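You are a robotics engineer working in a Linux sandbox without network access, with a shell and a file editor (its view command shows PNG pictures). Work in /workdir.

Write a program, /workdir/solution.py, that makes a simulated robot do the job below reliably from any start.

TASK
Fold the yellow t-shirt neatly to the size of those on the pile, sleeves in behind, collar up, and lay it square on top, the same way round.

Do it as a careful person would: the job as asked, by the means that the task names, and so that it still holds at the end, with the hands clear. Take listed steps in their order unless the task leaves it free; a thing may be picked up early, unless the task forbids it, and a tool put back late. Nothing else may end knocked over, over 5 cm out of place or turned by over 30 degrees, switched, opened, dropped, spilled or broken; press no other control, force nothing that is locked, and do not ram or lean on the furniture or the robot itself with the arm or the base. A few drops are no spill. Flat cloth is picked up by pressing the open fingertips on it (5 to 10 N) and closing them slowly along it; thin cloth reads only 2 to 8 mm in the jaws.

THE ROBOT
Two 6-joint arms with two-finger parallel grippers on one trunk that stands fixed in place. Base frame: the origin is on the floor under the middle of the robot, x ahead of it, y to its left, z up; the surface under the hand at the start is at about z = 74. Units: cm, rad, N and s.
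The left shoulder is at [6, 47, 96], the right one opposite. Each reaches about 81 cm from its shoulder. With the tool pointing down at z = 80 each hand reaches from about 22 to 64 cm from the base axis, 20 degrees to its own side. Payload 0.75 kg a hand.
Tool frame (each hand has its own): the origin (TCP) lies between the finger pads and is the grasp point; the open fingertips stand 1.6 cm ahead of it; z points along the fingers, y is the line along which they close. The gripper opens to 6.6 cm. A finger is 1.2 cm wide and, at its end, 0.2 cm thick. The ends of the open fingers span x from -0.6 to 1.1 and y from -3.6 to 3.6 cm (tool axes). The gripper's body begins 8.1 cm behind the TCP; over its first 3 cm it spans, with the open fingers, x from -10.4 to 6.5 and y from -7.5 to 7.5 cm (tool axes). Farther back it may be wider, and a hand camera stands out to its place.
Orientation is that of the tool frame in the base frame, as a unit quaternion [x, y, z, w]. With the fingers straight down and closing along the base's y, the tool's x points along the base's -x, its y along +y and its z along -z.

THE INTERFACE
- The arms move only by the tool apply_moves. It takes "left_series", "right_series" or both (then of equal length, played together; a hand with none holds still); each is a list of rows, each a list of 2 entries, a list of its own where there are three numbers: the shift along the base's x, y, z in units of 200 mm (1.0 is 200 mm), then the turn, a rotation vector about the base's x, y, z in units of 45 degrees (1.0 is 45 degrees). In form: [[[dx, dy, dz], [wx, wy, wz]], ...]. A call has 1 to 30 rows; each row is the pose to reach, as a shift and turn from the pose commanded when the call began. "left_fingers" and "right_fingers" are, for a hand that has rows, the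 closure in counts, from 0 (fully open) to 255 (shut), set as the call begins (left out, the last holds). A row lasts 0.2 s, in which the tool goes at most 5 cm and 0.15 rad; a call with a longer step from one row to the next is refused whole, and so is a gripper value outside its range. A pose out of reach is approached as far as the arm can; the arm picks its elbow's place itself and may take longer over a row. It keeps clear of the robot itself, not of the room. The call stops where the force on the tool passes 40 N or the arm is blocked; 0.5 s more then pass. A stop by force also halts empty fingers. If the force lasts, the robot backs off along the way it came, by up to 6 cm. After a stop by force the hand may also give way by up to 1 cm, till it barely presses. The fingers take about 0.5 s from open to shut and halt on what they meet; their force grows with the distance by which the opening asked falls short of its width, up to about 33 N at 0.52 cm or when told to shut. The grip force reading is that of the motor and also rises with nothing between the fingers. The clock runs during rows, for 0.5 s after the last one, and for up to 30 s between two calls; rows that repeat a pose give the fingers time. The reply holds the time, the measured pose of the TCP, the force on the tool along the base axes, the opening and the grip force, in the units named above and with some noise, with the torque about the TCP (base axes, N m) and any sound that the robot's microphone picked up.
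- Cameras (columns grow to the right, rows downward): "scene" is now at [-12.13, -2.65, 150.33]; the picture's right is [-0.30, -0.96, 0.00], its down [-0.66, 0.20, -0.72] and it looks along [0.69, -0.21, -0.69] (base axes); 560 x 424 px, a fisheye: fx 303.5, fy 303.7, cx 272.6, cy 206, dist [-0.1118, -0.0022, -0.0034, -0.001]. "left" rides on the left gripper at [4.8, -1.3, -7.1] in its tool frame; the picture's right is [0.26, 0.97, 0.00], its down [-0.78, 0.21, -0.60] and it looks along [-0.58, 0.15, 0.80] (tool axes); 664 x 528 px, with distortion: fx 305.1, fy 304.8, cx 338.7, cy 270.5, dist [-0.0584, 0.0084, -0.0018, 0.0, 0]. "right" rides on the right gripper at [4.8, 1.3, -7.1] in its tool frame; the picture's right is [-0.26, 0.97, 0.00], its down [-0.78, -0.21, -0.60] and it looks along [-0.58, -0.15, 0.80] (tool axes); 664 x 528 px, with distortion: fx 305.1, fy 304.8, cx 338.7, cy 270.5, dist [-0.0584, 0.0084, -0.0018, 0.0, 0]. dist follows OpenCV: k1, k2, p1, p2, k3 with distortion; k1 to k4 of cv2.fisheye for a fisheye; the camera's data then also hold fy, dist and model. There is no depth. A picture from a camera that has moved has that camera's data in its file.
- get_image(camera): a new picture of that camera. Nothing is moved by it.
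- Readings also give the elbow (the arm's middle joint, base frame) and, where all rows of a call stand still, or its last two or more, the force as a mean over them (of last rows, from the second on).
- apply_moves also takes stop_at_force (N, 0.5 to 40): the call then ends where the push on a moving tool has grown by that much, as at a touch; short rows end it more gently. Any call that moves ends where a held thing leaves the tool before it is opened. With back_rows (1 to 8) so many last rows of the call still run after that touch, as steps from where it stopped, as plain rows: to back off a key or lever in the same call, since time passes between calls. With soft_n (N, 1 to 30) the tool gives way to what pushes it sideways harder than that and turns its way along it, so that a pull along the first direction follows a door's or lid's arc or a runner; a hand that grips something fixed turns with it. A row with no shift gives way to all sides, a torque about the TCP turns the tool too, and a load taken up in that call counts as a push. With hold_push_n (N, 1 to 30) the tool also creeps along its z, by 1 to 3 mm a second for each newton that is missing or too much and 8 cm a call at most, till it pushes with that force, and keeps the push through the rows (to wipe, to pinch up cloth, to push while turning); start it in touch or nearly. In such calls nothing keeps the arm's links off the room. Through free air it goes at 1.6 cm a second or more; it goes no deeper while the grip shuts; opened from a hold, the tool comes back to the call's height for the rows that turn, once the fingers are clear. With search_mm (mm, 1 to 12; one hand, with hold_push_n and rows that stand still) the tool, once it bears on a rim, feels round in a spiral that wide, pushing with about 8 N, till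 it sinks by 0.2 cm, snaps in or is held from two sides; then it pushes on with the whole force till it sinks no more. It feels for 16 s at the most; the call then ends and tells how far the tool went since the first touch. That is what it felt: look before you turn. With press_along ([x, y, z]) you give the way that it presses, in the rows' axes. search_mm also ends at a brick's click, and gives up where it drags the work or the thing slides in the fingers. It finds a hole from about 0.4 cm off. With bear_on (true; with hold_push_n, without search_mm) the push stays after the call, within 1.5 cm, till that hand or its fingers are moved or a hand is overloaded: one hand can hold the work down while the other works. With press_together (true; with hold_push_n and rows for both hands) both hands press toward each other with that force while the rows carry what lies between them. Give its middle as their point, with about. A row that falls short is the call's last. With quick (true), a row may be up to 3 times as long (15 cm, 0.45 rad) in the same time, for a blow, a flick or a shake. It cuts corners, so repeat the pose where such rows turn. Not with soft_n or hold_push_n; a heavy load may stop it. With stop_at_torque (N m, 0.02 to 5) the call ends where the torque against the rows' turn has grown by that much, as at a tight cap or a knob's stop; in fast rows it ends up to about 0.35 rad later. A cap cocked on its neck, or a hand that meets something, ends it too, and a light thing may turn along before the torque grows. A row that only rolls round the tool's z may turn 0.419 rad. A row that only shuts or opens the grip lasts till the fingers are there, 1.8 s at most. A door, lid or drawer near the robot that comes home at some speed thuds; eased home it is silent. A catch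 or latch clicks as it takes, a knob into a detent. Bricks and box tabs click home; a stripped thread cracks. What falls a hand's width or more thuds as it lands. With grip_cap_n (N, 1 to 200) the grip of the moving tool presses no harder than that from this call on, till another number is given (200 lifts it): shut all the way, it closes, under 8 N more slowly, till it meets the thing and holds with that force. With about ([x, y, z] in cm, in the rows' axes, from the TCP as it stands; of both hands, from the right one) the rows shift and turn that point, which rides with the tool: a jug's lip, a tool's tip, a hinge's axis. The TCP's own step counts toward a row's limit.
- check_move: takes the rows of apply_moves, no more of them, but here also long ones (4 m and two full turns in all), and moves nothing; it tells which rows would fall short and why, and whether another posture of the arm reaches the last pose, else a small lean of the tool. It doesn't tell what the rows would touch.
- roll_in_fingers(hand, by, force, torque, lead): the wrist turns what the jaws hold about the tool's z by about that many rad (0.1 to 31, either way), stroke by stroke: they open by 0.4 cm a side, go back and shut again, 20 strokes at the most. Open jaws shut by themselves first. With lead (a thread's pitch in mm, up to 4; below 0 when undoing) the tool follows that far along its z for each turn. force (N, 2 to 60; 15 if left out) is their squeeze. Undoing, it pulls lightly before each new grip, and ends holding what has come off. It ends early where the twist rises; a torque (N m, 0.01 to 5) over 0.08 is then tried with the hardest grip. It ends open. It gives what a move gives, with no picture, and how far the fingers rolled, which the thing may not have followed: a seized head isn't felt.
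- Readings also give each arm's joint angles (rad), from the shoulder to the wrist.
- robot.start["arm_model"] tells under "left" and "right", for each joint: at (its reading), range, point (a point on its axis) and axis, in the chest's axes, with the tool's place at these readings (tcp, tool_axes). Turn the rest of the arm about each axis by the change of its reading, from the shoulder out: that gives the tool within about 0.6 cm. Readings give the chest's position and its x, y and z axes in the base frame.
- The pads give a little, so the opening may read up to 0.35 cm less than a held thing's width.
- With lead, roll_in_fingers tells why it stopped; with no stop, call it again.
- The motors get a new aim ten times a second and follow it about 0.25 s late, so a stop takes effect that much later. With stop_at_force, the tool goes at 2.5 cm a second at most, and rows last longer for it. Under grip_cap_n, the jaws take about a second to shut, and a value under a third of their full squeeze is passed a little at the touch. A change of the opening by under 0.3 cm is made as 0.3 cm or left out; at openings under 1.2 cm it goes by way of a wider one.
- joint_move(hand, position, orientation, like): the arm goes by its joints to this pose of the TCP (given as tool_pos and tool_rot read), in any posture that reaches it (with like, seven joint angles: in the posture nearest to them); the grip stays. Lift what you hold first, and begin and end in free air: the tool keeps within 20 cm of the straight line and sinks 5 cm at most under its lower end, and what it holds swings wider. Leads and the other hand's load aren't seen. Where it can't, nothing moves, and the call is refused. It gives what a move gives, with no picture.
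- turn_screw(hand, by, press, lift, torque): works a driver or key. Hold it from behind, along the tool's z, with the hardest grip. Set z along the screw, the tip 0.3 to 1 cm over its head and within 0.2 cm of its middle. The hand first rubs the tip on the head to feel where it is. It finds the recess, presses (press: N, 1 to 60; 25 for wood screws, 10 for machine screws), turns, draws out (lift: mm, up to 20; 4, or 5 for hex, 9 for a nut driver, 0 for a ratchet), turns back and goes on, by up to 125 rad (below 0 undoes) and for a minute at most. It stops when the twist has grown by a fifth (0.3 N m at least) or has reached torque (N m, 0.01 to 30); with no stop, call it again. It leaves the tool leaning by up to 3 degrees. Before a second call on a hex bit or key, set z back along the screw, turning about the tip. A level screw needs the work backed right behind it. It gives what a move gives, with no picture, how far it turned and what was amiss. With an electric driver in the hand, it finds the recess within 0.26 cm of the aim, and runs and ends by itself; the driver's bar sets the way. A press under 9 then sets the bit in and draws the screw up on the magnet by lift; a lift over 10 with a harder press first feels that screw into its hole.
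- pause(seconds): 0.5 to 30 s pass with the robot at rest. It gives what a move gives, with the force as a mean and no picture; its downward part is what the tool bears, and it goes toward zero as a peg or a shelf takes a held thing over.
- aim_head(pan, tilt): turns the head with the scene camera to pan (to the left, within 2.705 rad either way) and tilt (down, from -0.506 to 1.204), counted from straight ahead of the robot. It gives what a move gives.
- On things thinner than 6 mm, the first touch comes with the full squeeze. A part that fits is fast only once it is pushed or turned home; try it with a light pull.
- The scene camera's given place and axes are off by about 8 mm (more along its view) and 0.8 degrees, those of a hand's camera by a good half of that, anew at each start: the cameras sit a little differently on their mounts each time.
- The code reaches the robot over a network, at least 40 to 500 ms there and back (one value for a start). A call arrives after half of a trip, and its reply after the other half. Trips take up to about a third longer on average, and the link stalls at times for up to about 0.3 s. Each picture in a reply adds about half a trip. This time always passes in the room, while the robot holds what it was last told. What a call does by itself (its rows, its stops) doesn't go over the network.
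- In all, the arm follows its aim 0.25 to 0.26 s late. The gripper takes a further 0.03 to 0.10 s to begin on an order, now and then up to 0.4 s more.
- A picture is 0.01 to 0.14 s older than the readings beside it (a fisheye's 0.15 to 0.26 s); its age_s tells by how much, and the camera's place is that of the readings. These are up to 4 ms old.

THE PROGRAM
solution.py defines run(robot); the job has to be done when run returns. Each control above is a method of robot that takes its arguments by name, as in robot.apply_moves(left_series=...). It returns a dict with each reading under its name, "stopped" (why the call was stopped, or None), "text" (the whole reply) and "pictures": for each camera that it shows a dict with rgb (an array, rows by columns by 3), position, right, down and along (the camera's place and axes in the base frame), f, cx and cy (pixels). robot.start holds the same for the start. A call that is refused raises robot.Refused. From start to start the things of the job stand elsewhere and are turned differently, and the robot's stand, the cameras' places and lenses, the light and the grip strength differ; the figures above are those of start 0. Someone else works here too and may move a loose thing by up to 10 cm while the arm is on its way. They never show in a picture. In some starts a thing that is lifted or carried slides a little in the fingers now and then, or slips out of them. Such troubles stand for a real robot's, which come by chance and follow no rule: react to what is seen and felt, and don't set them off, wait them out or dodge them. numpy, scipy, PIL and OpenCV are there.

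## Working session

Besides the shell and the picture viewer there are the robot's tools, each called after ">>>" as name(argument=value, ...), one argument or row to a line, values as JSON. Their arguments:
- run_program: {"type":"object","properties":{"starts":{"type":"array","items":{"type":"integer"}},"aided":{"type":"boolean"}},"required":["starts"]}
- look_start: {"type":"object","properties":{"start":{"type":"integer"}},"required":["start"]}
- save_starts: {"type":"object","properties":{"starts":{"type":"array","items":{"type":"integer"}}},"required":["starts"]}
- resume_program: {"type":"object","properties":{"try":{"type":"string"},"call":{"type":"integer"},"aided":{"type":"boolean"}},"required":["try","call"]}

Start 0 reads:
clock: 0.0
left_tool_pos: [35.03, 4.8, 96.74]
left_tool_rot: [0.001, 1.0, 0.006, -0.004]
left_ft_force: [-1.0, 0.3, -0.3]
left_moment: [0.0, -0.03, 0.02]
left_gripper_width: 6.59
left_gripper_force: 0.2
left_joint angles: [0.969, 0.585, 0.0, 1.019, 0.002, 1.552, 0.965]
left_elbow: [18.19, 29.3, 117.71]
right_tool_pos: [37.94, -32.93, 100.41]
right_tool_rot: [-0.001, 1.0, -0.002, -0.004]
right_ft_force: [-0.3, 0.2, 0.5]
right_moment: [-0.03, -0.01, -0.01]
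right_gripper_width: 6.59
right_gripper_force: 0.0
right_joint angles: [0.415, -0.012, 0.0, 1.773, 0.0, 1.389, 0.414]
right_elbow: [11.1, -44.71, 126.1]
chest position: [-0.01, -0.0, 95.98]
chest axes: [[1.0, 0.0, 0.0], [0.0, 1.0, 0.0], [0.0, 0.0, 1.0]]
head pan, tilt: [-0.3, 0.768]
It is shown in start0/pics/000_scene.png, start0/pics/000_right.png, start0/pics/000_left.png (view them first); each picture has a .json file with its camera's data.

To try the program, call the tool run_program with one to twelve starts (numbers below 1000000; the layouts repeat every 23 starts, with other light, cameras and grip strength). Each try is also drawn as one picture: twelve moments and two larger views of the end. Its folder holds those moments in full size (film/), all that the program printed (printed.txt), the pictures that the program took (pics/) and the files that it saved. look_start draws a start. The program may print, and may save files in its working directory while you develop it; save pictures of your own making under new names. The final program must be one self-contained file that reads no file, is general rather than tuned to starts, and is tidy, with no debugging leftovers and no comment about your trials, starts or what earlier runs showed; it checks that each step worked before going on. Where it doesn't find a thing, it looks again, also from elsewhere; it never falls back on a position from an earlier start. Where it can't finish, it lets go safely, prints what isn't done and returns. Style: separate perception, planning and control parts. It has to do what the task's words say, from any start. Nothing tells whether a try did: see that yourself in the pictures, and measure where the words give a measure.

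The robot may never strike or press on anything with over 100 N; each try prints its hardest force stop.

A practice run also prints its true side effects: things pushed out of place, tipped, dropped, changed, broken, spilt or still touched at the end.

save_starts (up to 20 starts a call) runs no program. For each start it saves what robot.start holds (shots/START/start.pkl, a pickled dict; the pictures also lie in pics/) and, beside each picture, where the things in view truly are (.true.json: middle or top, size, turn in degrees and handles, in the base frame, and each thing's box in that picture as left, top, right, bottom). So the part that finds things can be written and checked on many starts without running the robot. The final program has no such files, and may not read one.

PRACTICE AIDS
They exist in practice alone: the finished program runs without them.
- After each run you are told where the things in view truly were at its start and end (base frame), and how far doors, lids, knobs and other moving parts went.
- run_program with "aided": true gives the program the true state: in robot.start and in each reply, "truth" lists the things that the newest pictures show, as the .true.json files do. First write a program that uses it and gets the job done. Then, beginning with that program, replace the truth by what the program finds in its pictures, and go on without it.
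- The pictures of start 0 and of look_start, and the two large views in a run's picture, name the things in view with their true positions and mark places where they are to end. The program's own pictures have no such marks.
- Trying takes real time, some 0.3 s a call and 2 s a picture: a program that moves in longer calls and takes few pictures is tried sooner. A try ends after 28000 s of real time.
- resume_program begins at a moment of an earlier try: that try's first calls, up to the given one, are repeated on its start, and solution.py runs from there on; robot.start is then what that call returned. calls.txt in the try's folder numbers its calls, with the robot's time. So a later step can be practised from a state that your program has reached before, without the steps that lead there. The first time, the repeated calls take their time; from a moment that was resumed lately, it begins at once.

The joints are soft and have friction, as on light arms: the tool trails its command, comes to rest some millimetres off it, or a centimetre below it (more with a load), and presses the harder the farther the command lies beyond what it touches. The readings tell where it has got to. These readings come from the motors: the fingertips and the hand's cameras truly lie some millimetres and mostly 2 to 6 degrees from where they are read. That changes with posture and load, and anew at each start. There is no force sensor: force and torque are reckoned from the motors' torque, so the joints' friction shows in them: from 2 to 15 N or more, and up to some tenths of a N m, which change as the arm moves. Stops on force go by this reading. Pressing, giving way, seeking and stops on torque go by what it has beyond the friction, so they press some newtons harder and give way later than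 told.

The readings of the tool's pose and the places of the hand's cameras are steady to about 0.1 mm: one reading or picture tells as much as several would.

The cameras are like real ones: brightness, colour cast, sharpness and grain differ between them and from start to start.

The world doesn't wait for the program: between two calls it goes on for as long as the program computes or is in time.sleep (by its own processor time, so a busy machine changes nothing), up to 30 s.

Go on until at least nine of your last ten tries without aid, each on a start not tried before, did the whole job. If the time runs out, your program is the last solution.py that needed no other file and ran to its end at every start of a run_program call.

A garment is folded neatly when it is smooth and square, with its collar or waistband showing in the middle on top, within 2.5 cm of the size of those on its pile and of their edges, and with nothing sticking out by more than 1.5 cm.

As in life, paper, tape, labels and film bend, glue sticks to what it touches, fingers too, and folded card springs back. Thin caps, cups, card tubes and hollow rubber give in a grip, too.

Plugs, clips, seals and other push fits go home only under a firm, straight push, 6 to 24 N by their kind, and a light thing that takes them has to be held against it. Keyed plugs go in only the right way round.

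```bash
cd /workdir; ls -laR . | head -50; cat start0/pics/*.json; nproc; free -g; python3 -c "import cv2, numpy, scipy; print(cv2.__version__, numpy.__version__, scipy.__version__)"; pip list 2>/dev/null | head -80
```

```text
.:
total 16
drwxr-xr-x  4 agent agent 4096 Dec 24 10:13 .
drwxr-xr-x 22 root  root  4096 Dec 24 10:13 ..
drwxr-xr-x  2 agent agent 4096 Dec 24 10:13 pics
drwxr-xr-x  3 agent agent 4096 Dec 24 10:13 start0

./pics:
total 8
drwxr-xr-x 2 agent agent 4096 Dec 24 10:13 .
drwxr-xr-x 4 agent agent 4096 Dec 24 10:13 ..

./start0:
total 12
drwxr-xr-x 3 agent agent 4096 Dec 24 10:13 .
drwxr-xr-x 4 agent agent 4096 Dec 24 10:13 ..
drwxr-xr-x 2 agent agent 4096 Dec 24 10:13 pics

./start0/pics:
total 1204
drwxr-xr-x 2 agent agent   4096 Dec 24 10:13 .
drwxr-xr-x 3 agent agent   4096 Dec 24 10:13 ..
-rw-r--r-- 1 agent agent    270 Jan  1  1970 000_left.json
-rw-r--r-- 1 agent agent 454331 Jan  1  1970 000_left.png
-rw-r--r-- 1 agent agent    273 Jan  1  1970 000_right.json
-rw-r--r-- 1 agent agent 419155 Jan  1  1970 000_right.png
-rw-r--r-- 1 agent agent    276 Jan  1  1970 000_scene.json
-rw-r--r-- 1 agent agent 332746 Jan  1  1970 000_scene.png
{"position": [30.24, 3.48, 103.74], "right": [-0.2545, 0.967, 0.0123], "down": [0.7802, 0.1979, 0.5935], "along": [0.5714, 0.1606, -0.8048], "f": 305.1, "cx": 338.7, "cy": 270.5, "fy": 304.8, "dist": [-0.0584, 0.0084, -0.0018, 0.0, 0], "model": "radial", "age_s": 0.052}{"position": [33.2, -31.63, 107.42], "right": [0.254, 0.9672, -0.0058], "down": [0.7794, -0.2011, 0.5933], "along": [0.5727, -0.1553, -0.8049], "f": 305.1, "cx": 338.7, "cy": 270.5, "fy": 304.8, "dist": [-0.0584, 0.0084, -0.0018, 0.0, 0], "model": "radial", "age_s": 0.039}{"position": [-12.13, -2.65, 150.33], "right": [-0.2952, -0.9554, 0.0], "down":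 [-0.6632, 0.2049, -0.7199], "along": [0.6878, -0.2125, -0.6941], "f": 303.5, "cx": 272.6, "cy": 206.0, "fy": 303.7, "dist": [-0.1118, -0.0022, -0.0034, -0.001], "model": "fisheye", "age_s": 0.231}2
               total        used        free      shared  buff/cache   available
Mem:               3           0           3           0           0           3
Swap:              0           0           0
4.12.0 2.3.5 1.16.1
```

View /workdir/start0/pics/000_scene.png

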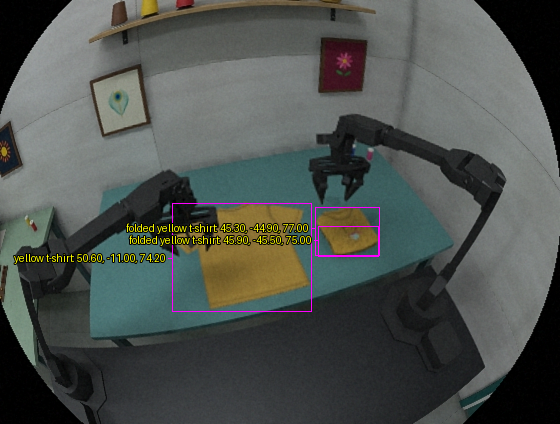

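View /workdir/start0/pics/000_left.png

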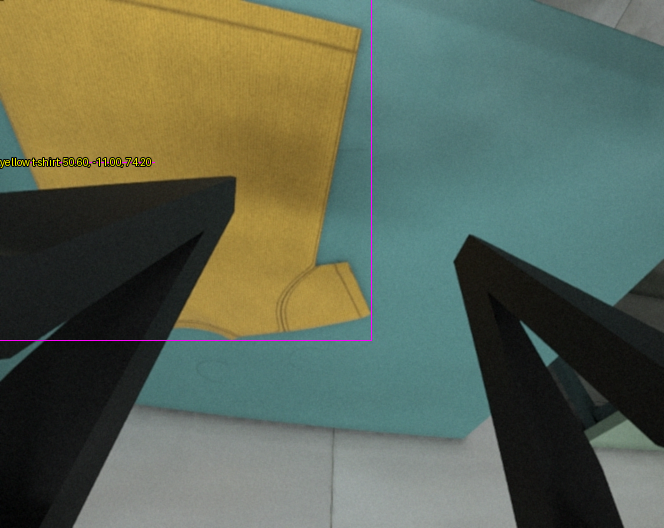

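View /workdir/start0/pics/000_right.png

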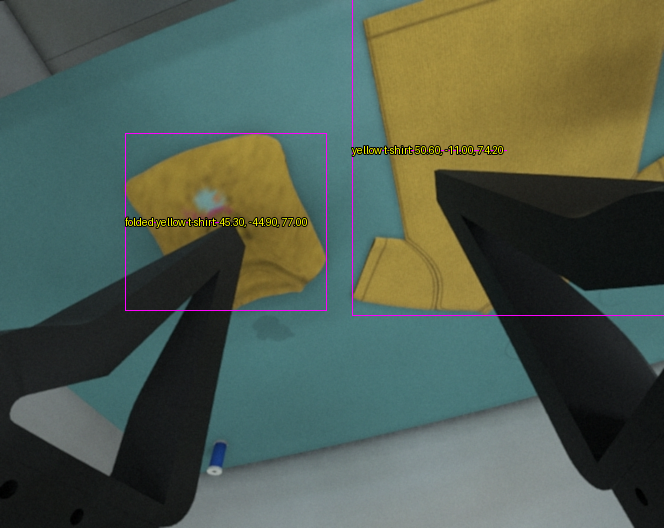

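>>> save_starts(
  starts=[0,1,2,3,4,5,6,7,8,9,10,11],
)

```text
shots/0: start.pkl, pics/000_scene.true.json, pics/000_right.true.json, pics/000_left.true.json
shots/1: start.pkl, pics/000_scene.true.json, pics/000_right.true.json, pics/000_left.true.json
shots/2: start.pkl, pics/000_scene.true.json, pics/000_right.true.json, pics/000_left.true.json
shots/3: start.pkl, pics/000_scene.true.json, pics/000_right.true.json, pics/000_left.true.json
shots/4: start.pkl, pics/000_scene.true.json, pics/000_right.true.json, pics/000_left.true.json
shots/5: start.pkl, pics/000_scene.true.json, pics/000_right.true.json, pics/000_left.true.json
shots/6: start.pkl, pics/000_scene.true.json, pics/000_right.true.json, pics/000_left.true.json
shots/7: start.pkl, pics/000_scene.true.json, pics/000_right.true.json, pics/000_left.true.json
shots/8: start.pkl, pics/000_scene.true.json, pics/000_right.true.json, pics/000_left.true.json
shots/9: start.pkl, pics/000_scene.true.json, pics/000_right.true.json, pics/000_left.true.json
shots/10: start.pkl, pics/000_scene.true.json, pics/000_right.true.json, pics/000_left.true.json
shots/11: start.pkl, pics/000_scene.true.json, pics/000_right.true.json, pics/000_left.true.json
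```

>>> look_start(
  start=1,
)

```text
clock: 0.0
left_tool_pos: [34.93, 5.75, 101.89]
left_tool_rot: [0.001, 1.0, 0.005, -0.003]
left_ft_force: [0.1, -0.5, 0.2]
left_moment: [0.03, -0.04, 0.02]
left_gripper_width: 6.61
left_gripper_force: 0.0
left_joint angles: [0.958, 0.555, 0.0, 0.899, 0.0, 1.702, 0.956]
left_elbow: [17.99, 29.87, 118.41]
right_tool_pos: [41.7, -31.79, 105.91]
right_tool_rot: [-0.001, 1.0, -0.003, -0.004]
right_ft_force: [-0.2, -0.3, 0.5]
right_moment: [0.0, 0.03, 0.02]
right_gripper_width: 6.61
right_gripper_force: 0.1
right_joint angles: [0.403, 0.103, 0.0, 1.445, -0.002, 1.604, 0.401]
right_elbow: [14.3, -43.51, 125.22]
chest position: [0.01, 0.02, 96.01]
chest axes: [[1.0, 0.0, 0.0], [0.0, 1.0, 0.0], [0.0, 0.0, 1.0]]
head pan, tilt: [0.215, 1.059]
pictures: runs/002_start1/pics/000_scene.png, runs/002_start1/pics/000_right.png, runs/002_start1/pics/000_left.png
```

>>> save_starts(
  starts=[12,13,14,15,16,17,18,19,20,21,22,23,24],
)

```text
shots/12: start.pkl, pics/000_scene.true.json, pics/000_right.true.json, pics/000_left.true.json
shots/13: start.pkl, pics/000_scene.true.json, pics/000_right.true.json, pics/000_left.true.json
shots/14: start.pkl, pics/000_scene.true.json, pics/000_right.true.json, pics/000_left.true.json
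shots/15: start.pkl, pics/000_scene.true.json, pics/000_right.true.json, pics/000_left.true.json
shots/16: start.pkl, pics/000_scene.true.json, pics/000_right.true.json, pics/000_left.true.json
shots/17: start.pkl, pics/000_scene.true.json, pics/000_right.true.json, pics/000_left.true.json
shots/18: start.pkl, pics/000_scene.true.json, pics/000_right.true.json, pics/000_left.true.json
shots/19: start.pkl, pics/000_scene.true.json, pics/000_right.true.json, pics/000_left.true.json
shots/20: start.pkl, pics/000_scene.true.json, pics/000_right.true.json, pics/000_left.true.json
shots/21: start.pkl, pics/000_scene.true.json, pics/000_right.true.json, pics/000_left.true.json
shots/22: start.pkl, pics/000_scene.true.json, pics/000_right.true.json, pics/000_left.true.json
shots/23: start.pkl, pics/000_scene.true.json, pics/000_right.true.json, pics/000_left.true.json
shots/24: start.pkl, pics/000_scene.true.json, pics/000_right.true.json, pics/000_left.true.json
```

```bash
cd /workdir; cat shots/0/pics/*.true.json; echo; python3 -c "
import pickle
s=pickle.load(open('shots/0/start.pkl','rb'))
for k,v in s.items():
    if k=='pictures':
        for c,p in v.items(): print(c,{a:(b if a!='rgb' else b.shape) for a,b in p.items()})
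    else: print(k,':',v)
"; ls shots/0/pics
```

```text
{"time_s": 0.0, "things": [{"name": "yellow t-shirt", "centre": [50.6, -11.0, 74.2], "corners": [[60.7, 12.0, 74.3], [30.1, 4.1, 74.3], [30.1, -26.1, 74.2], [60.7, -34.0, 74.3]], "top_z": 74.8, "own_corners": [[30.1, -26.1, 74.2], [30.1, 4.1, 74.3], [60.7, 12.0, 74.3], [60.7, -34.0, 74.3]], "lies_open": 1.0, "neck": [68.6, -11.0, 74.2], "box": [-9, -12, 371, 340]}, {"name": "folded yellow t-shirt", "centre": [45.3, -44.9, 77.0], "size": [18.0, 19.9, 2.0], "yaw": -90.0, "tilt": 0, "foot_top_z": [76.0, 78.1]}, {"name": "folded yellow t-shirt", "centre": [45.9, -45.5, 75.0], "size": [18.0, 19.9, 2.0], "yaw": -93.0, "tilt": 0, "foot_top_z": [73.7, 76.2]}]}{"time_s": 0.0, "things": [{"name": "yellow t-shirt", "centre": [50.6, -11.0, 74.2], "corners": [[60.7, 12.0, 74.3], [30.1, 4.1, 74.3], [30.1, -26.1, 74.2], [60.7, -34.0, 74.3]], "top_z": 74.8, "own_corners": [[30.1, -26.1, 74.2], [30.1, 4.1, 74.3], [60.7, 12.0, 74.3], [60.7, -34.0, 74.3]], "lies_open": 1.0, "neck": [68.6, -11.0, 74.2], "box": [352, -12, 682, 315]}, {"name": "folded yellow t-shirt", "centre": [45.3, -44.9, 77.0], "size": [18.0, 19.9, 2.0], "yaw": -90.0, "tilt": 0, "foot_top_z": [76.0, 78.1], "box": [125, 133, 326, 310]}, {"name": "folded yellow t-shirt", "centre": [45.9, -45.5, 75.0], "size": [18.0, 19.9, 2.0], "yaw": -93.0, "tilt": 0, "foot_top_z": [73.7, 76.2]}]}{"time_s": 0.0, "things": [{"name": "yellow t-shirt", "centre": [50.6, -11.0, 74.2], "corners": [[60.7, 12.0, 74.3], [30.1, 4.1, 74.3], [30.1, -26.1, 74.2], [60.7, -34.0, 74.3]], "top_z": 74.8, "own_corners": [[30.1, -26.1, 74.2], [30.1, 4.1, 74.3], [60.7, 12.0, 74.3], [60.7, -34.0, 74.3]], "lies_open": 1.0, "neck": [68.6, -11.0, 74.2], "box": [172, 203, 311, 311]}, {"name": "folded yellow t-shirt",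 "centre": [45.3, -44.9, 77.0], "size": [18.0, 19.9, 2.0], "yaw": -90.0, "tilt": 0, "foot_top_z": [76.0, 78.1], "box": [315, 207, 379, 255]}, {"name": "folded yellow t-shirt", "centre": [45.9, -45.5, 75.0], "size": [18.0, 19.9, 2.0], "yaw": -93.0, "tilt": 0, "foot_top_z": [73.7, 76.2], "box": [318, 226, 378, 256]}]}
stopped : None
text : clock: 0.0
left_tool_pos: [35.03, 4.8, 96.74]
left_tool_rot: [0.001, 1.0, 0.006, -0.004]
left_ft_force: [-1.0, 0.3, -0.3]
left_moment: [0.0, -0.03, 0.02]
left_gripper_width: 6.59
left_gripper_force: 0.2
left_joint angles: [0.969, 0.585, 0.0, 1.019, 0.002, 1.552, 0.965]
left_elbow: [18.19, 29.3, 117.71]
right_tool_pos: [37.94, -32.93, 100.41]
right_tool_rot: [-0.001, 1.0, -0.002, -0.004]
right_ft_force: [-0.3, 0.2, 0.5]
right_moment: [-0.03, -0.01, -0.01]
right_gripper_width: 6.59
right_gripper_force: 0.0
right_joint angles: [0.415, -0.012, 0.0, 1.773, 0.0, 1.389, 0.414]
right_elbow: [11.1, -44.71, 126.1]
chest position: [-0.01, -0.0, 95.98]
chest axes: [[1.0, 0.0, 0.0], [0.0, 1.0, 0.0], [0.0, 0.0, 1.0]]
head pan, tilt: [-0.3, 0.768]
clock : 0.0
left_tool_pos : [35.03, 4.8, 96.74]
left_tool_rot : [0.001, 1.0, 0.006, -0.004]
left_ft_force : [-1.0, 0.3, -0.3]
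left_moment : [0.0, -0.03, 0.02]
left_gripper_width : 6.59
left_gripper_force : 0.2
left_joint angles : [0.969, 0.585, 0.0, 1.019, 0.002, 1.552, 0.965]
left_elbow : [18.19, 29.3, 117.71]
right_tool_pos : [37.94, -32.93, 100.41]
right_tool_rot : [-0.001, 1.0, -0.002, -0.004]
right_ft_force : [-0.3, 0.2, 0.5]
right_moment : [-0.03, -0.01, -0.01]
right_gripper_width : 6.59
right_gripper_force : 0.0
right_joint angles : [0.415, -0.012, 0.0, 1.773, 0.0, 1.389, 0.414]
right_elbow : [11.1, -44.71, 126.1]
chest position : [-0.01, -0.0, 95.98]
chest axes : [[1.0, 0.0, 0.0], [0.0, 1.0, 0.0], [0.0, 0.0, 1.0]]
head pan, tilt : [-0.3, 0.768]
scene {'position': array([-12.13,  -2.65, 150.33]), 'right': array([-0.2952, -0.9554,  0.    ]), 'down': array([-0.6632,  0.2049, -0.7199]), 'along': array([ 0.6878, -0.2125, -0.6941]), 'f': 303.5, 'cx': 272.6, 'cy': 206.0, 'fy': 303.7, 'dist': array([-0.1118, -0.0022, -0.0034, -0.001 ]), 'model': 'fisheye', 'age_s': 0.231, 'rgb': (424, 560, 3)}
right {'position': array([ 33.2 , -31.63, 107.42]), 'right': array([ 0.254 ,  0.9672, -0.0058]), 'down': array([ 0.7794, -0.2011,  0.5933]), 'along': array([ 0.5727, -0.1553, -0.8049]), 'f': 305.1, 'cx': 338.7, 'cy': 270.5, 'fy': 304.8, 'dist': array([-0.0584,  0.0084, -0.0018,  0.    ,  0.    ]), 'model': 'radial', 'age_s': 0.039, 'rgb': (528, 664, 3)}
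left {'position': array([ 30.24,   3.48, 103.74]), 'right': array([-0.2545,  0.967 ,  0.0123]), 'down': array([0.7802, 0.1979, 0.5935]), 'along': array([ 0.5714,  0.1606, -0.8048]), 'f': 305.1, 'cx': 338.7, 'cy': 270.5, 'fy': 304.8, 'dist': array([-0.0584,  0.0084, -0.0018,  0.    ,  0.    ]), 'model': 'radial', 'age_s': 0.052, 'rgb': (528, 664, 3)}
arm_model : {'left': {'at': [0.96796, 0.58486, 0.0, 1.0198, 0.00105, 1.55177, 0.96499], 'range': [[-3.05433, 3.05433], [-1.81514, 1.22173], [0.0, 0.0], [0.03491, 3.10669], [-3.05433, 3.05433], [-1.8326, 2.19911], [-3.05433, 3.05433]], 'point': [[6.0, 47.0, -4.8], [6.0, 47.0, 0.0], [6.0, 47.0, 0.0], [18.21, 29.27, 21.73], [29.54, 12.8, 21.05], [35.21, 4.57, 20.71], [35.11, 4.69, 10.24]], 'axis': [[0.0, 0.0, -1.0], [0.8237, 0.5671, 0.0], [0.0, 0.0, 0.0], [0.8237, 0.5671, 0.0], [-0.5667, 0.8232, 0.0338], [0.8237, 0.5671, -0.001], [0.0092, -0.0115, 0.9999]], 'slides': [False, False, False, False, False, False, False], 'tcp': [35.03, 4.8, 0.74], 'tool_axes': [[-1.0, 0.002, 0.0084], [0.0021, 0.9999, 0.0115], [-0.0084, 0.0115, -0.9999]]}, 'right': {'at': [0.41504, -0.01152, 0.0, 1.77325, -0.00052, 1.38876, 0.41294], 'range': [[-3.05433, 3.05433], [-1.81514, 1.22173], [0.0, 0.0], [0.03491, 3.10669], [-3.05433, 3.05433], [-1.8326, 2.19911], [-3.05433, 3.05433]], 'point': [[6.0, -47.0, -4.8], [6.0, -47.0, 0.0], [6.0, -47.0, 0.0], [11.13, -44.74, 30.07], [29.1, -36.82, 26.27], [38.09, -32.86, 24.38], [38.0, -32.91, 13.9]], 'axis': [[0.0, 0.0, 1.0], [-0.4032, 0.9151, 0.0], [0.0, 0.0, 0.0], [-0.4032, 0.9151, 0.0], [0.8985, 0.3958, -0.1897], [-0.4033, 0.9151, -0.0006], [-0.0079, -0.0041, -1.0]], 'slides': [False, False, False, False, False, False, False], 'tcp': [37.94, -32.95, 4.4], 'tool_axes': [[-1.0, -0.0013, 0.0071], [-0.0013, 1.0, -0.0041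], [-0.0071, -0.0041, -1.0]]}}
000_left.json
000_left.png
000_left.true.json
000_right.json
000_right.png
000_right.true.json
000_scene.json
000_scene.png
000_scene.true.json
```

```bash
cd /workdir; python3 -c "
import pickle, json, numpy as np, cv2
ims=[]
for i in range(25):
    s=pickle.load(open(f'shots/{i}/start.pkl','rb'))
    t=json.load(open(f'shots/{i}/pics/000_scene.true.json'))
    print(i, s['left_tool_pos'], s['right_tool_pos'], s['head pan, tilt'], s['chest position'], s['pictures']['scene']['position'])
    for th in t['things']:
        print('    ',{k:v for k,v in th.items() if k not in('box','corners','tilt')})
    im=s['pictures']['scene']['rgb'][:,:,::-1].copy()
    cv2.putText(im,str(i),(10,30),0,1,(0,0,255),2)
    ims.append(im)
for k in range(2):
    cv2.imwrite(f'm{k}.png',np.vstack([np.hstack(ims[k*12+r*3:k*12+r*3+3]) for r in range(4)]))
"
```

```text
0 [35.03, 4.8, 96.74] [37.94, -32.93, 100.41] [-0.3, 0.768] [-0.01, -0.0, 95.98] [-12.13  -2.65 150.33]
     {'name': 'yellow t-shirt', 'centre': [50.6, -11.0, 74.2], 'top_z': 74.8, 'own_corners': [[30.1, -26.1, 74.2], [30.1, 4.1, 74.3], [60.7, 12.0, 74.3], [60.7, -34.0, 74.3]], 'lies_open': 1.0, 'neck': [68.6, -11.0, 74.2]}
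     {'name': 'folded yellow t-shirt', 'centre': [45.3, -44.9, 77.0], 'size': [18.0, 19.9, 2.0], 'yaw': -90.0, 'foot_top_z': [76.0, 78.1]}
     {'name': 'folded yellow t-shirt', 'centre': [45.9, -45.5, 75.0], 'size': [18.0, 19.9, 2.0], 'yaw': -93.0, 'foot_top_z': [73.7, 76.2]}
1 [34.93, 5.75, 101.89] [41.7, -31.79, 105.91] [0.215, 1.059] [0.01, 0.02, 96.01] [-13.76   1.51 147.97]
     {'name': 'yellow t-shirt', 'centre': [40.6, -6.0, 74.2], 'top_z': 74.8, 'own_corners': [[20.1, -21.1, 74.2], [20.1, 9.1, 74.3], [50.7, 17.0, 74.3], [50.7, -29.0, 74.3]], 'lies_open': 1.0, 'neck': [58.6, -6.0, 74.2]}
     {'name': 'folded yellow t-shirt', 'centre': [33.6, -38.9, 77.0], 'size': [18.0, 19.9, 2.0], 'yaw': -92.0, 'foot_top_z': [76.0, 78.1]}
     {'name': 'folded yellow t-shirt', 'centre': [34.1, -39.6, 75.0], 'size': [18.0, 19.9, 2.0], 'yaw': -95.0, 'foot_top_z': [73.7, 76.2]}
2 [39.7, 29.77, 97.45] [35.0, -5.02, 100.41] [0.024, 0.717] [-0.0, -0.0, 95.98] [-11.49   0.22 150.78]
     {'name': 'yellow t-shirt', 'centre': [50.6, 9.0, 74.2], 'top_z': 74.8, 'own_corners': [[30.1, -6.1, 74.2], [30.1, 24.1, 74.3], [60.7, 32.0, 74.3], [60.7, -14.0, 74.3]], 'lies_open': 1.0, 'neck': [68.6, 9.0, 74.2]}
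     {'name': 'folded yellow t-shirt', 'centre': [44.1, -27.0, 77.0], 'size': [18.0, 19.9, 2.0], 'yaw': -72.0, 'foot_top_z': [76.0, 78.1]}
     {'name': 'folded yellow t-shirt', 'centre': [44.8, -27.1, 75.0], 'size': [18.0, 19.9, 2.0], 'yaw': -74.0, 'foot_top_z': [73.7, 76.2]}
3 [27.91, 7.91, 104.96] [36.08, -21.16, 102.37] [0.25, 1.201] [-0.01, -0.01, 96.0] [-14.91   1.47 147.04]
     {'name': 'yellow t-shirt', 'centre': [45.6, -6.0, 74.2], 'top_z': 74.8, 'own_corners': [[25.1, -21.1, 74.2], [25.1, 9.1, 74.3], [55.7, 17.0, 74.3], [55.7, -29.0, 74.3]], 'lies_open': 1.0, 'neck': [63.6, -6.0, 74.2]}
     {'name': 'folded yellow t-shirt', 'centre': [41.4, -41.6, 77.0], 'size': [18.0, 19.9, 2.0], 'yaw': -72.0, 'foot_top_z': [76.0, 78.1]}
     {'name': 'folded yellow t-shirt', 'centre': [42.2, -41.7, 75.0], 'size': [18.0, 19.9, 2.0], 'yaw': -75.0, 'foot_top_z': [73.7, 76.2]}
4 [33.04, 12.77, 103.03] [35.69, -21.8, 99.65] [-0.627, 1.14] [-0.0, 0.01, 95.99] [-15.46  -3.8  147.42]
     {'name': 'yellow t-shirt', 'centre': [45.6, -6.0, 74.2], 'top_z': 74.8, 'own_corners': [[25.1, -21.1, 74.2], [25.1, 9.1, 74.3], [55.7, 17.0, 74.3], [55.7, -29.0, 74.3]], 'lies_open': 1.0, 'neck': [63.6, -6.0, 74.2]}
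     {'name': 'folded yellow t-shirt', 'centre': [35.7, -41.7, 77.0], 'size': [18.0, 19.9, 2.0], 'yaw': -95.0, 'foot_top_z': [76.0, 78.1]}
     {'name': 'folded yellow t-shirt', 'centre': [36.2, -42.4, 75.0], 'size': [18.0, 19.9, 2.0], 'yaw': -97.0, 'foot_top_z': [73.7, 76.2]}
5 [38.09, 30.97, 104.04] [34.14, -9.2, 99.42] [0.463, 1.201] [-0.02, -0.0, 96.01] [-15.36   2.67 147.04]
     {'name': 'yellow t-shirt', 'centre': [45.6, 9.0, 74.2], 'top_z': 74.8, 'own_corners': [[25.1, -6.1, 74.2], [25.1, 24.1, 74.3], [55.7, 32.0, 74.3], [55.7, -14.0, 74.3]], 'lies_open': 1.0, 'neck': [63.6, 9.0, 74.2]}
     {'name': 'folded yellow t-shirt', 'centre': [39.4, -26.5, 77.0], 'size': [18.0, 19.9, 2.0], 'yaw': -60.0, 'foot_top_z': [76.0, 78.1]}
     {'name': 'folded yellow t-shirt', 'centre': [40.1, -26.8, 75.0], 'size': [18.0, 19.9, 2.0], 'yaw': -63.0, 'foot_top_z': [73.7, 76.2]}
6 [31.88, 15.55, 106.98] [32.66, -13.7, 99.81] [-0.11, 0.714] [-0.01, -0.0, 96.0] [-11.53  -1.01 150.81]
     {'name': 'yellow t-shirt', 'centre': [45.6, 4.0, 74.2], 'top_z': 74.8, 'own_corners': [[25.1, -11.1, 74.2], [25.1, 19.1, 74.3], [55.7, 27.0, 74.3], [55.7, -19.0, 74.3]], 'lies_open': 1.0, 'neck': [63.6, 4.0, 74.2]}
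     {'name': 'folded yellow t-shirt', 'centre': [36.8, -29.3, 77.0], 'size': [18.0, 19.9, 2.0], 'yaw': -95.0, 'foot_top_z': [76.0, 78.1]}
     {'name': 'folded yellow t-shirt', 'centre': [37.2, -30.0, 75.0], 'size': [18.0, 19.9, 2.0], 'yaw': -98.0, 'foot_top_z': [73.7, 76.2]}
7 [32.96, 13.09, 100.04] [36.62, -20.21, 98.18] [-0.18, 0.679] [0.03, -0.01, 96.01] [-11.46  -1.68 151.14]
     {'name': 'yellow t-shirt', 'centre': [40.6, -1.0, 74.2], 'top_z': 74.8, 'own_corners': [[20.1, -16.1, 74.2], [20.1, 14.1, 74.3], [50.7, 22.0, 74.3], [50.7, -24.0, 74.3]], 'lies_open': 1.0, 'neck': [58.6, -1.0, 74.2]}
     {'name': 'folded yellow t-shirt', 'centre': [28.9, -31.0, 77.0], 'size': [18.0, 19.9, 2.0], 'yaw': -90.0, 'foot_top_z': [76.0, 78.1]}
     {'name': 'folded yellow t-shirt', 'centre': [29.5, -31.7, 75.0], 'size': [18.0, 19.9, 2.0], 'yaw': -93.0, 'foot_top_z': [73.7, 76.2]}
8 [33.03, 25.73, 104.84] [27.55, -9.1, 105.59] [0.131, 0.524] [-0.0, 0.01, 96.0] [-10.83   1.3  152.64]
     {'name': 'yellow t-shirt', 'centre': [50.5, 13.2, 74.2], 'top_z': 74.8, 'own_corners': [[30.0, -1.9, 74.2], [29.9, 28.2, 74.2], [60.5, 36.3, 74.3], [60.7, -9.8, 74.3]], 'lies_open': 1.0, 'neck': [68.5, 13.3, 74.2]}
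     {'name': 'folded yellow t-shirt', 'centre': [49.7, -25.7, 77.0], 'size': [18.0, 19.9, 2.0], 'yaw': -83.0, 'foot_top_z': [76.0, 78.1]}
     {'name': 'folded yellow t-shirt', 'centre': [50.4, -26.0, 75.0], 'size': [18.0, 19.9, 2.0], 'yaw': -86.0, 'foot_top_z': [73.7, 76.2]}
9 [38.02, 17.34, 98.81] [34.23, -9.05, 101.67] [0.524, 1.136] [0.01, -0.01, 95.98] [-15.     3.3  147.24]
     {'name': 'yellow t-shirt', 'centre': [45.6, 4.0, 74.2], 'top_z': 74.8, 'own_corners': [[25.1, -11.1, 74.2], [25.1, 19.1, 74.3], [55.7, 27.0, 74.3], [55.7, -19.0, 74.3]], 'lies_open': 1.0, 'neck': [63.6, 4.0, 74.2]}
     {'name': 'folded yellow t-shirt', 'centre': [39.4, -30.7, 77.0], 'size': [18.0, 19.9, 2.0], 'yaw': -120.0, 'foot_top_z': [76.0, 78.1]}
     {'name': 'folded yellow t-shirt', 'centre': [39.0, -31.4, 75.0], 'size': [18.0, 19.9, 2.0], 'yaw': -122.0, 'foot_top_z': [73.7, 76.2]}
10 [30.43, 18.2, 107.43] [34.9, -5.62, 100.05] [0.623, 1.019] [-0.01, -0.01, 96.0] [-14.7    4.31 148.25]
     {'name': 'yellow t-shirt', 'centre': [41.4, 14.4, 74.2], 'top_z': 74.8, 'own_corners': [[20.1, 0.5, 74.2], [21.8, 30.5, 74.2], [52.8, 36.8, 74.3], [50.2, -9.2, 74.3]], 'lies_open': 1.0, 'neck': [59.4, 13.4, 74.2]}
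     {'name': 'folded yellow t-shirt', 'centre': [34.7, -26.8, 77.0], 'size': [18.0, 19.9, 2.0], 'yaw': -81.0, 'foot_top_z': [76.0, 78.1]}
     {'name': 'folded yellow t-shirt', 'centre': [35.4, -27.0, 75.0], 'size': [18.0, 19.9, 2.0], 'yaw': -83.0, 'foot_top_z': [73.7, 76.2]}
11 [46.72, 34.86, 98.88] [34.84, -6.28, 99.18] [0.538, 1.196] [-0.0, 0.01, 96.0] [-15.54   3.08 147.07]
     {'name': 'yellow t-shirt', 'centre': [40.0, 14.1, 74.2], 'top_z': 74.8, 'own_corners': [[18.9, -0.1, 74.2], [20.1, 29.9, 74.3], [51.0, 36.7, 74.3], [49.2, -9.3, 74.3]], 'lies_open': 1.0, 'neck': [58.0, 13.4, 74.2]}
     {'name': 'folded yellow t-shirt', 'centre': [31.2, -26.0, 77.0], 'size': [18.0, 19.9, 2.0], 'yaw': -78.0, 'foot_top_z': [76.0, 78.1]}
     {'name': 'folded yellow t-shirt', 'centre': [31.9, -26.2, 75.0], 'size': [18.0, 19.9, 2.0], 'yaw': -81.0, 'foot_top_z': [73.7, 76.2]}
12 [35.21, 4.15, 102.77] [35.43, -27.25, 104.94] [0.094, 0.85] [0.01, -0.0, 96.01] [-12.23   0.8  149.6 ]
     {'name': 'yellow t-shirt', 'centre': [45.6, -11.0, 74.2], 'top_z': 74.8, 'own_corners': [[25.1, -26.1, 74.2], [25.1, 4.1, 74.3], [55.7, 12.0, 74.3], [55.7, -34.0, 74.3]], 'lies_open': 1.0, 'neck': [63.6, -11.0, 74.2]}
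     {'name': 'folded yellow t-shirt', 'centre': [35.1, -45.9, 77.0], 'size': [18.0, 19.9, 2.0], 'yaw': -90.0, 'foot_top_z': [76.0, 78.1]}
     {'name': 'folded yellow t-shirt', 'centre': [35.7, -46.5, 75.0], 'size': [18.0, 19.9, 2.0], 'yaw': -93.0, 'foot_top_z': [73.7, 76.2]}
13 [44.89, 31.05, 97.8] [34.31, -8.71, 96.73] [0.52, 0.754] [0.01, -0.0, 95.98] [-12.86   4.49 150.45]
     {'name': 'yellow t-shirt', 'centre': [40.6, 9.0, 74.2], 'top_z': 74.8, 'own_corners': [[20.1, -6.1, 74.2], [20.1, 24.1, 74.3], [50.7, 32.0, 74.3], [50.7, -14.0, 74.3]], 'lies_open': 1.0, 'neck': [58.6, 9.0, 74.2]}
     {'name': 'folded yellow t-shirt', 'centre': [39.4, -27.5, 77.0], 'size': [18.0, 19.9, 2.0], 'yaw': -100.0, 'foot_top_z': [76.0, 78.1]}
     {'name': 'folded yellow t-shirt', 'centre': [39.7, -28.3, 75.0], 'size': [18.0, 19.9, 2.0], 'yaw': -103.0, 'foot_top_z': [73.7, 76.2]}
14 [33.93, 10.15, 97.5] [46.82, -31.36, 97.39] [-0.476, 0.916] [0.01, -0.01, 96.0] [-13.5   -3.71 149.05]
     {'name': 'yellow t-shirt', 'centre': [43.6, 1.4, 74.2], 'top_z': 74.8, 'own_corners': [[23.4, -14.1, 74.2], [22.8, 16.0, 74.2], [53.2, 24.6, 74.3], [54.2, -21.4, 74.3]], 'lies_open': 1.0, 'neck': [61.6, 1.8, 74.2]}
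     {'name': 'folded yellow t-shirt', 'centre': [37.9, -38.7, 77.0], 'size': [18.0, 19.9, 2.0], 'yaw': -100.0, 'foot_top_z': [76.0, 78.1]}
     {'name': 'folded yellow t-shirt', 'centre': [38.2, -39.5, 75.0], 'size': [18.0, 19.9, 2.0], 'yaw': -103.0, 'foot_top_z': [73.7, 76.2]}
15 [31.61, 16.02, 102.87] [33.18, -12.32, 102.64] [0.033, 1.201] [-0.01, -0.02, 95.99] [-14.73   0.19 147.04]
     {'name': 'yellow t-shirt', 'centre': [40.6, -1.0, 74.2], 'top_z': 74.8, 'own_corners': [[20.1, -16.1, 74.2], [20.1, 14.1, 74.3], [50.7, 22.0, 74.3], [50.7, -24.0, 74.3]], 'lies_open': 1.0, 'neck': [58.6, -1.0, 74.2]}
     {'name': 'folded yellow t-shirt', 'centre': [34.6, -37.1, 77.0], 'size': [18.0, 19.9, 2.0], 'yaw': -109.0, 'foot_top_z': [76.0, 78.1]}
     {'name': 'folded yellow t-shirt', 'centre': [34.6, -38.0, 75.0], 'size': [18.0, 19.9, 2.0], 'yaw': -111.0, 'foot_top_z': [73.7, 76.2]}
16 [33.26, 12.17, 98.02] [36.53, -20.23, 99.85] [-0.571, 0.744] [0.01, 0.0, 95.99] [-13.05  -4.9  150.55]
     {'name': 'yellow t-shirt', 'centre': [40.6, -1.0, 74.2], 'top_z': 74.8, 'own_corners': [[20.1, -16.1, 74.2], [20.1, 14.1, 74.3], [50.7, 22.0, 74.3], [50.7, -24.0, 74.3]], 'lies_open': 1.0, 'neck': [58.6, -1.0, 74.2]}
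     {'name': 'folded yellow t-shirt', 'centre': [37.6, -36.7, 77.0], 'size': [18.0, 19.9, 2.0], 'yaw': -94.0, 'foot_top_z': [76.0, 78.1]}
     {'name': 'folded yellow t-shirt', 'centre': [38.1, -37.4, 75.0], 'size': [18.0, 19.9, 2.0], 'yaw': -97.0, 'foot_top_z': [73.7, 76.2]}
17 [32.32, 14.49, 100.28] [33.4, -11.75, 99.73] [0.412, 0.918] [0.01, -0.01, 96.0] [-13.29   3.24 149.03]
     {'name': 'yellow t-shirt', 'centre': [40.6, 4.0, 74.2], 'top_z': 74.8, 'own_corners': [[20.1, -11.1, 74.2], [20.1, 19.1, 74.3], [50.7, 27.0, 74.3], [50.7, -19.0, 74.3]], 'lies_open': 1.0, 'neck': [58.6, 4.0, 74.2]}
     {'name': 'folded yellow t-shirt', 'centre': [31.8, -30.3, 77.0], 'size': [18.0, 19.9, 2.0], 'yaw': -96.0, 'foot_top_z': [76.0, 78.1]}
     {'name': 'folded yellow t-shirt', 'centre': [32.2, -31.0, 75.0], 'size': [18.0, 19.9, 2.0], 'yaw': -99.0, 'foot_top_z': [73.7, 76.2]}
18 [34.29, 8.84, 99.97] [33.95, -24.48, 105.86] [-0.066, 1.201] [0.01, -0.0, 96.0] [-14.74  -0.4  147.04]
     {'name': 'yellow t-shirt', 'centre': [45.6, -6.0, 74.2], 'top_z': 74.8, 'own_corners': [[25.1, -21.1, 74.2], [25.1, 9.1, 74.3], [55.7, 17.0, 74.3], [55.7, -29.0, 74.3]], 'lies_open': 1.0, 'neck': [63.6, -6.0, 74.2]}
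     {'name': 'folded yellow t-shirt', 'centre': [42.5, -41.5, 77.0], 'size': [18.0, 19.9, 2.0], 'yaw': -76.0, 'foot_top_z': [76.0, 78.1]}
     {'name': 'folded yellow t-shirt', 'centre': [43.2, -41.6, 75.0], 'size': [18.0, 19.9, 2.0], 'yaw': -79.0, 'foot_top_z': [73.7, 76.2]}
19 [35.18, 3.4, 97.2] [40.06, -34.06, 102.58] [0.384, 0.707] [0.02, -0.01, 96.01] [-12.11   3.48 150.88]
     {'name': 'yellow t-shirt', 'centre': [46.6, -4.7, 74.2], 'top_z': 74.8, 'own_corners': [[25.0, -18.3, 74.2], [27.2, 11.8, 74.2], [58.3, 17.5, 74.3], [55.0, -28.4, 74.3]], 'lies_open': 1.0, 'neck': [64.5, -6.1, 74.2]}
     {'name': 'folded yellow t-shirt', 'centre': [35.5, -45.0, 77.0], 'size': [18.0, 19.9, 2.0], 'yaw': -96.0, 'foot_top_z': [76.0, 78.1]}
     {'name': 'folded yellow t-shirt', 'centre': [35.9, -45.7, 75.0], 'size': [18.0, 19.9, 2.0], 'yaw': -99.0, 'foot_top_z': [73.7, 76.2]}
20 [28.25, 6.85, 107.37] [36.09, -29.27, 98.19] [0.141, 0.634] [-0.02, -0.01, 96.0] [-11.21   1.35 151.57]
     {'name': 'yellow t-shirt', 'centre': [45.6, -11.0, 74.2], 'top_z': 74.8, 'own_corners': [[25.1, -26.1, 74.2], [25.1, 4.1, 74.3], [55.7, 12.0, 74.3], [55.7, -34.0, 74.3]], 'lies_open': 1.0, 'neck': [63.6, -11.0, 74.2]}
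     {'name': 'folded yellow t-shirt', 'centre': [46.9, -47.7, 77.0], 'size': [18.0, 19.9, 2.0], 'yaw': -92.0, 'foot_top_z': [76.0, 78.1]}
     {'name': 'folded yellow t-shirt', 'centre': [47.4, -48.4, 75.0], 'size': [18.0, 19.9, 2.0], 'yaw': -94.0, 'foot_top_z': [73.7, 76.2]}
21 [38.56, 23.08, 100.06] [26.74, -11.22, 106.47] [-0.077, 0.78] [0.0, -0.0, 95.99] [-11.83  -0.68 150.21]
     {'name': 'yellow t-shirt', 'centre': [45.6, 4.0, 74.2], 'top_z': 74.8, 'own_corners': [[25.1, -11.1, 74.2], [25.1, 19.1, 74.3], [55.7, 27.0, 74.3], [55.7, -19.0, 74.3]], 'lies_open': 1.0, 'neck': [63.6, 4.0, 74.2]}
     {'name': 'folded yellow t-shirt', 'centre': [35.4, -27.4, 77.0], 'size': [18.0, 19.9, 2.0], 'yaw': -100.0, 'foot_top_z': [76.0, 78.1]}
     {'name': 'folded yellow t-shirt', 'centre': [35.7, -28.2, 75.0], 'size': [18.0, 19.9, 2.0], 'yaw': -103.0, 'foot_top_z': [73.7, 76.2]}
22 [34.59, 7.43, 97.84] [43.08, -28.43, 97.49] [-0.108, 0.525] [-0.02, 0.02, 96.0] [-10.8   -1.07 152.63]
     {'name': 'yellow t-shirt', 'centre': [50.6, -11.0, 74.2], 'top_z': 74.8, 'own_corners': [[30.1, -26.1, 74.2], [30.1, 4.1, 74.3], [60.7, 12.0, 74.3], [60.7, -34.0, 74.3]], 'lies_open': 1.0, 'neck': [68.6, -11.0, 74.2]}
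     {'name': 'folded yellow t-shirt', 'centre': [49.2, -47.7, 77.0], 'size': [18.0, 19.9, 2.0], 'yaw': -78.0, 'foot_top_z': [76.0, 78.1]}
     {'name': 'folded yellow t-shirt', 'centre': [49.9, -47.9, 75.0], 'size': [18.0, 19.9, 2.0], 'yaw': -80.0, 'foot_top_z': [73.7, 76.2]}
23 [34.99, 5.01, 96.73] [38.64, -24.72, 103.68] [-0.141, 0.529] [0.0, 0.0, 96.0] [-10.87  -1.4  152.59]
     {'name': 'yellow t-shirt', 'centre': [50.6, -11.0, 74.2], 'top_z': 74.8, 'own_corners': [[30.1, -26.1, 74.2], [30.1, 4.1, 74.3], [60.7, 12.0, 74.3], [60.7, -34.0, 74.3]], 'lies_open': 1.0, 'neck': [68.6, -11.0, 74.2]}
     {'name': 'folded yellow t-shirt', 'centre': [45.3, -44.9, 77.0], 'size': [18.0, 19.9, 2.0], 'yaw': -90.0, 'foot_top_z': [76.0, 78.1]}
     {'name': 'folded yellow t-shirt', 'centre': [45.9, -45.5, 75.0], 'size': [18.0, 19.9, 2.0], 'yaw': -93.0, 'foot_top_z': [73.7, 76.2]}
24 [33.79, 10.59, 100.89] [41.07, -27.18, 98.04] [0.255, 0.661] [-0.01, 0.0, 96.0] [-11.54   2.37 151.3 ]
     {'name': 'yellow t-shirt', 'centre': [40.6, -6.0, 74.2], 'top_z': 74.8, 'own_corners': [[20.1, -21.1, 74.2], [20.1, 9.1, 74.3], [50.7, 17.0, 74.3], [50.7, -29.0, 74.3]], 'lies_open': 1.0, 'neck': [58.6, -6.0, 74.2]}
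     {'name': 'folded yellow t-shirt', 'centre': [33.6, -38.9, 77.0], 'size': [18.0, 19.9, 2.0], 'yaw': -92.0, 'foot_top_z': [76.0, 78.1]}
     {'name': 'folded yellow t-shirt', 'centre': [34.1, -39.6, 75.0], 'size': [18.0, 19.9, 2.0], 'yaw': -95.0, 'foot_top_z': [73.7, 76.2]}
```

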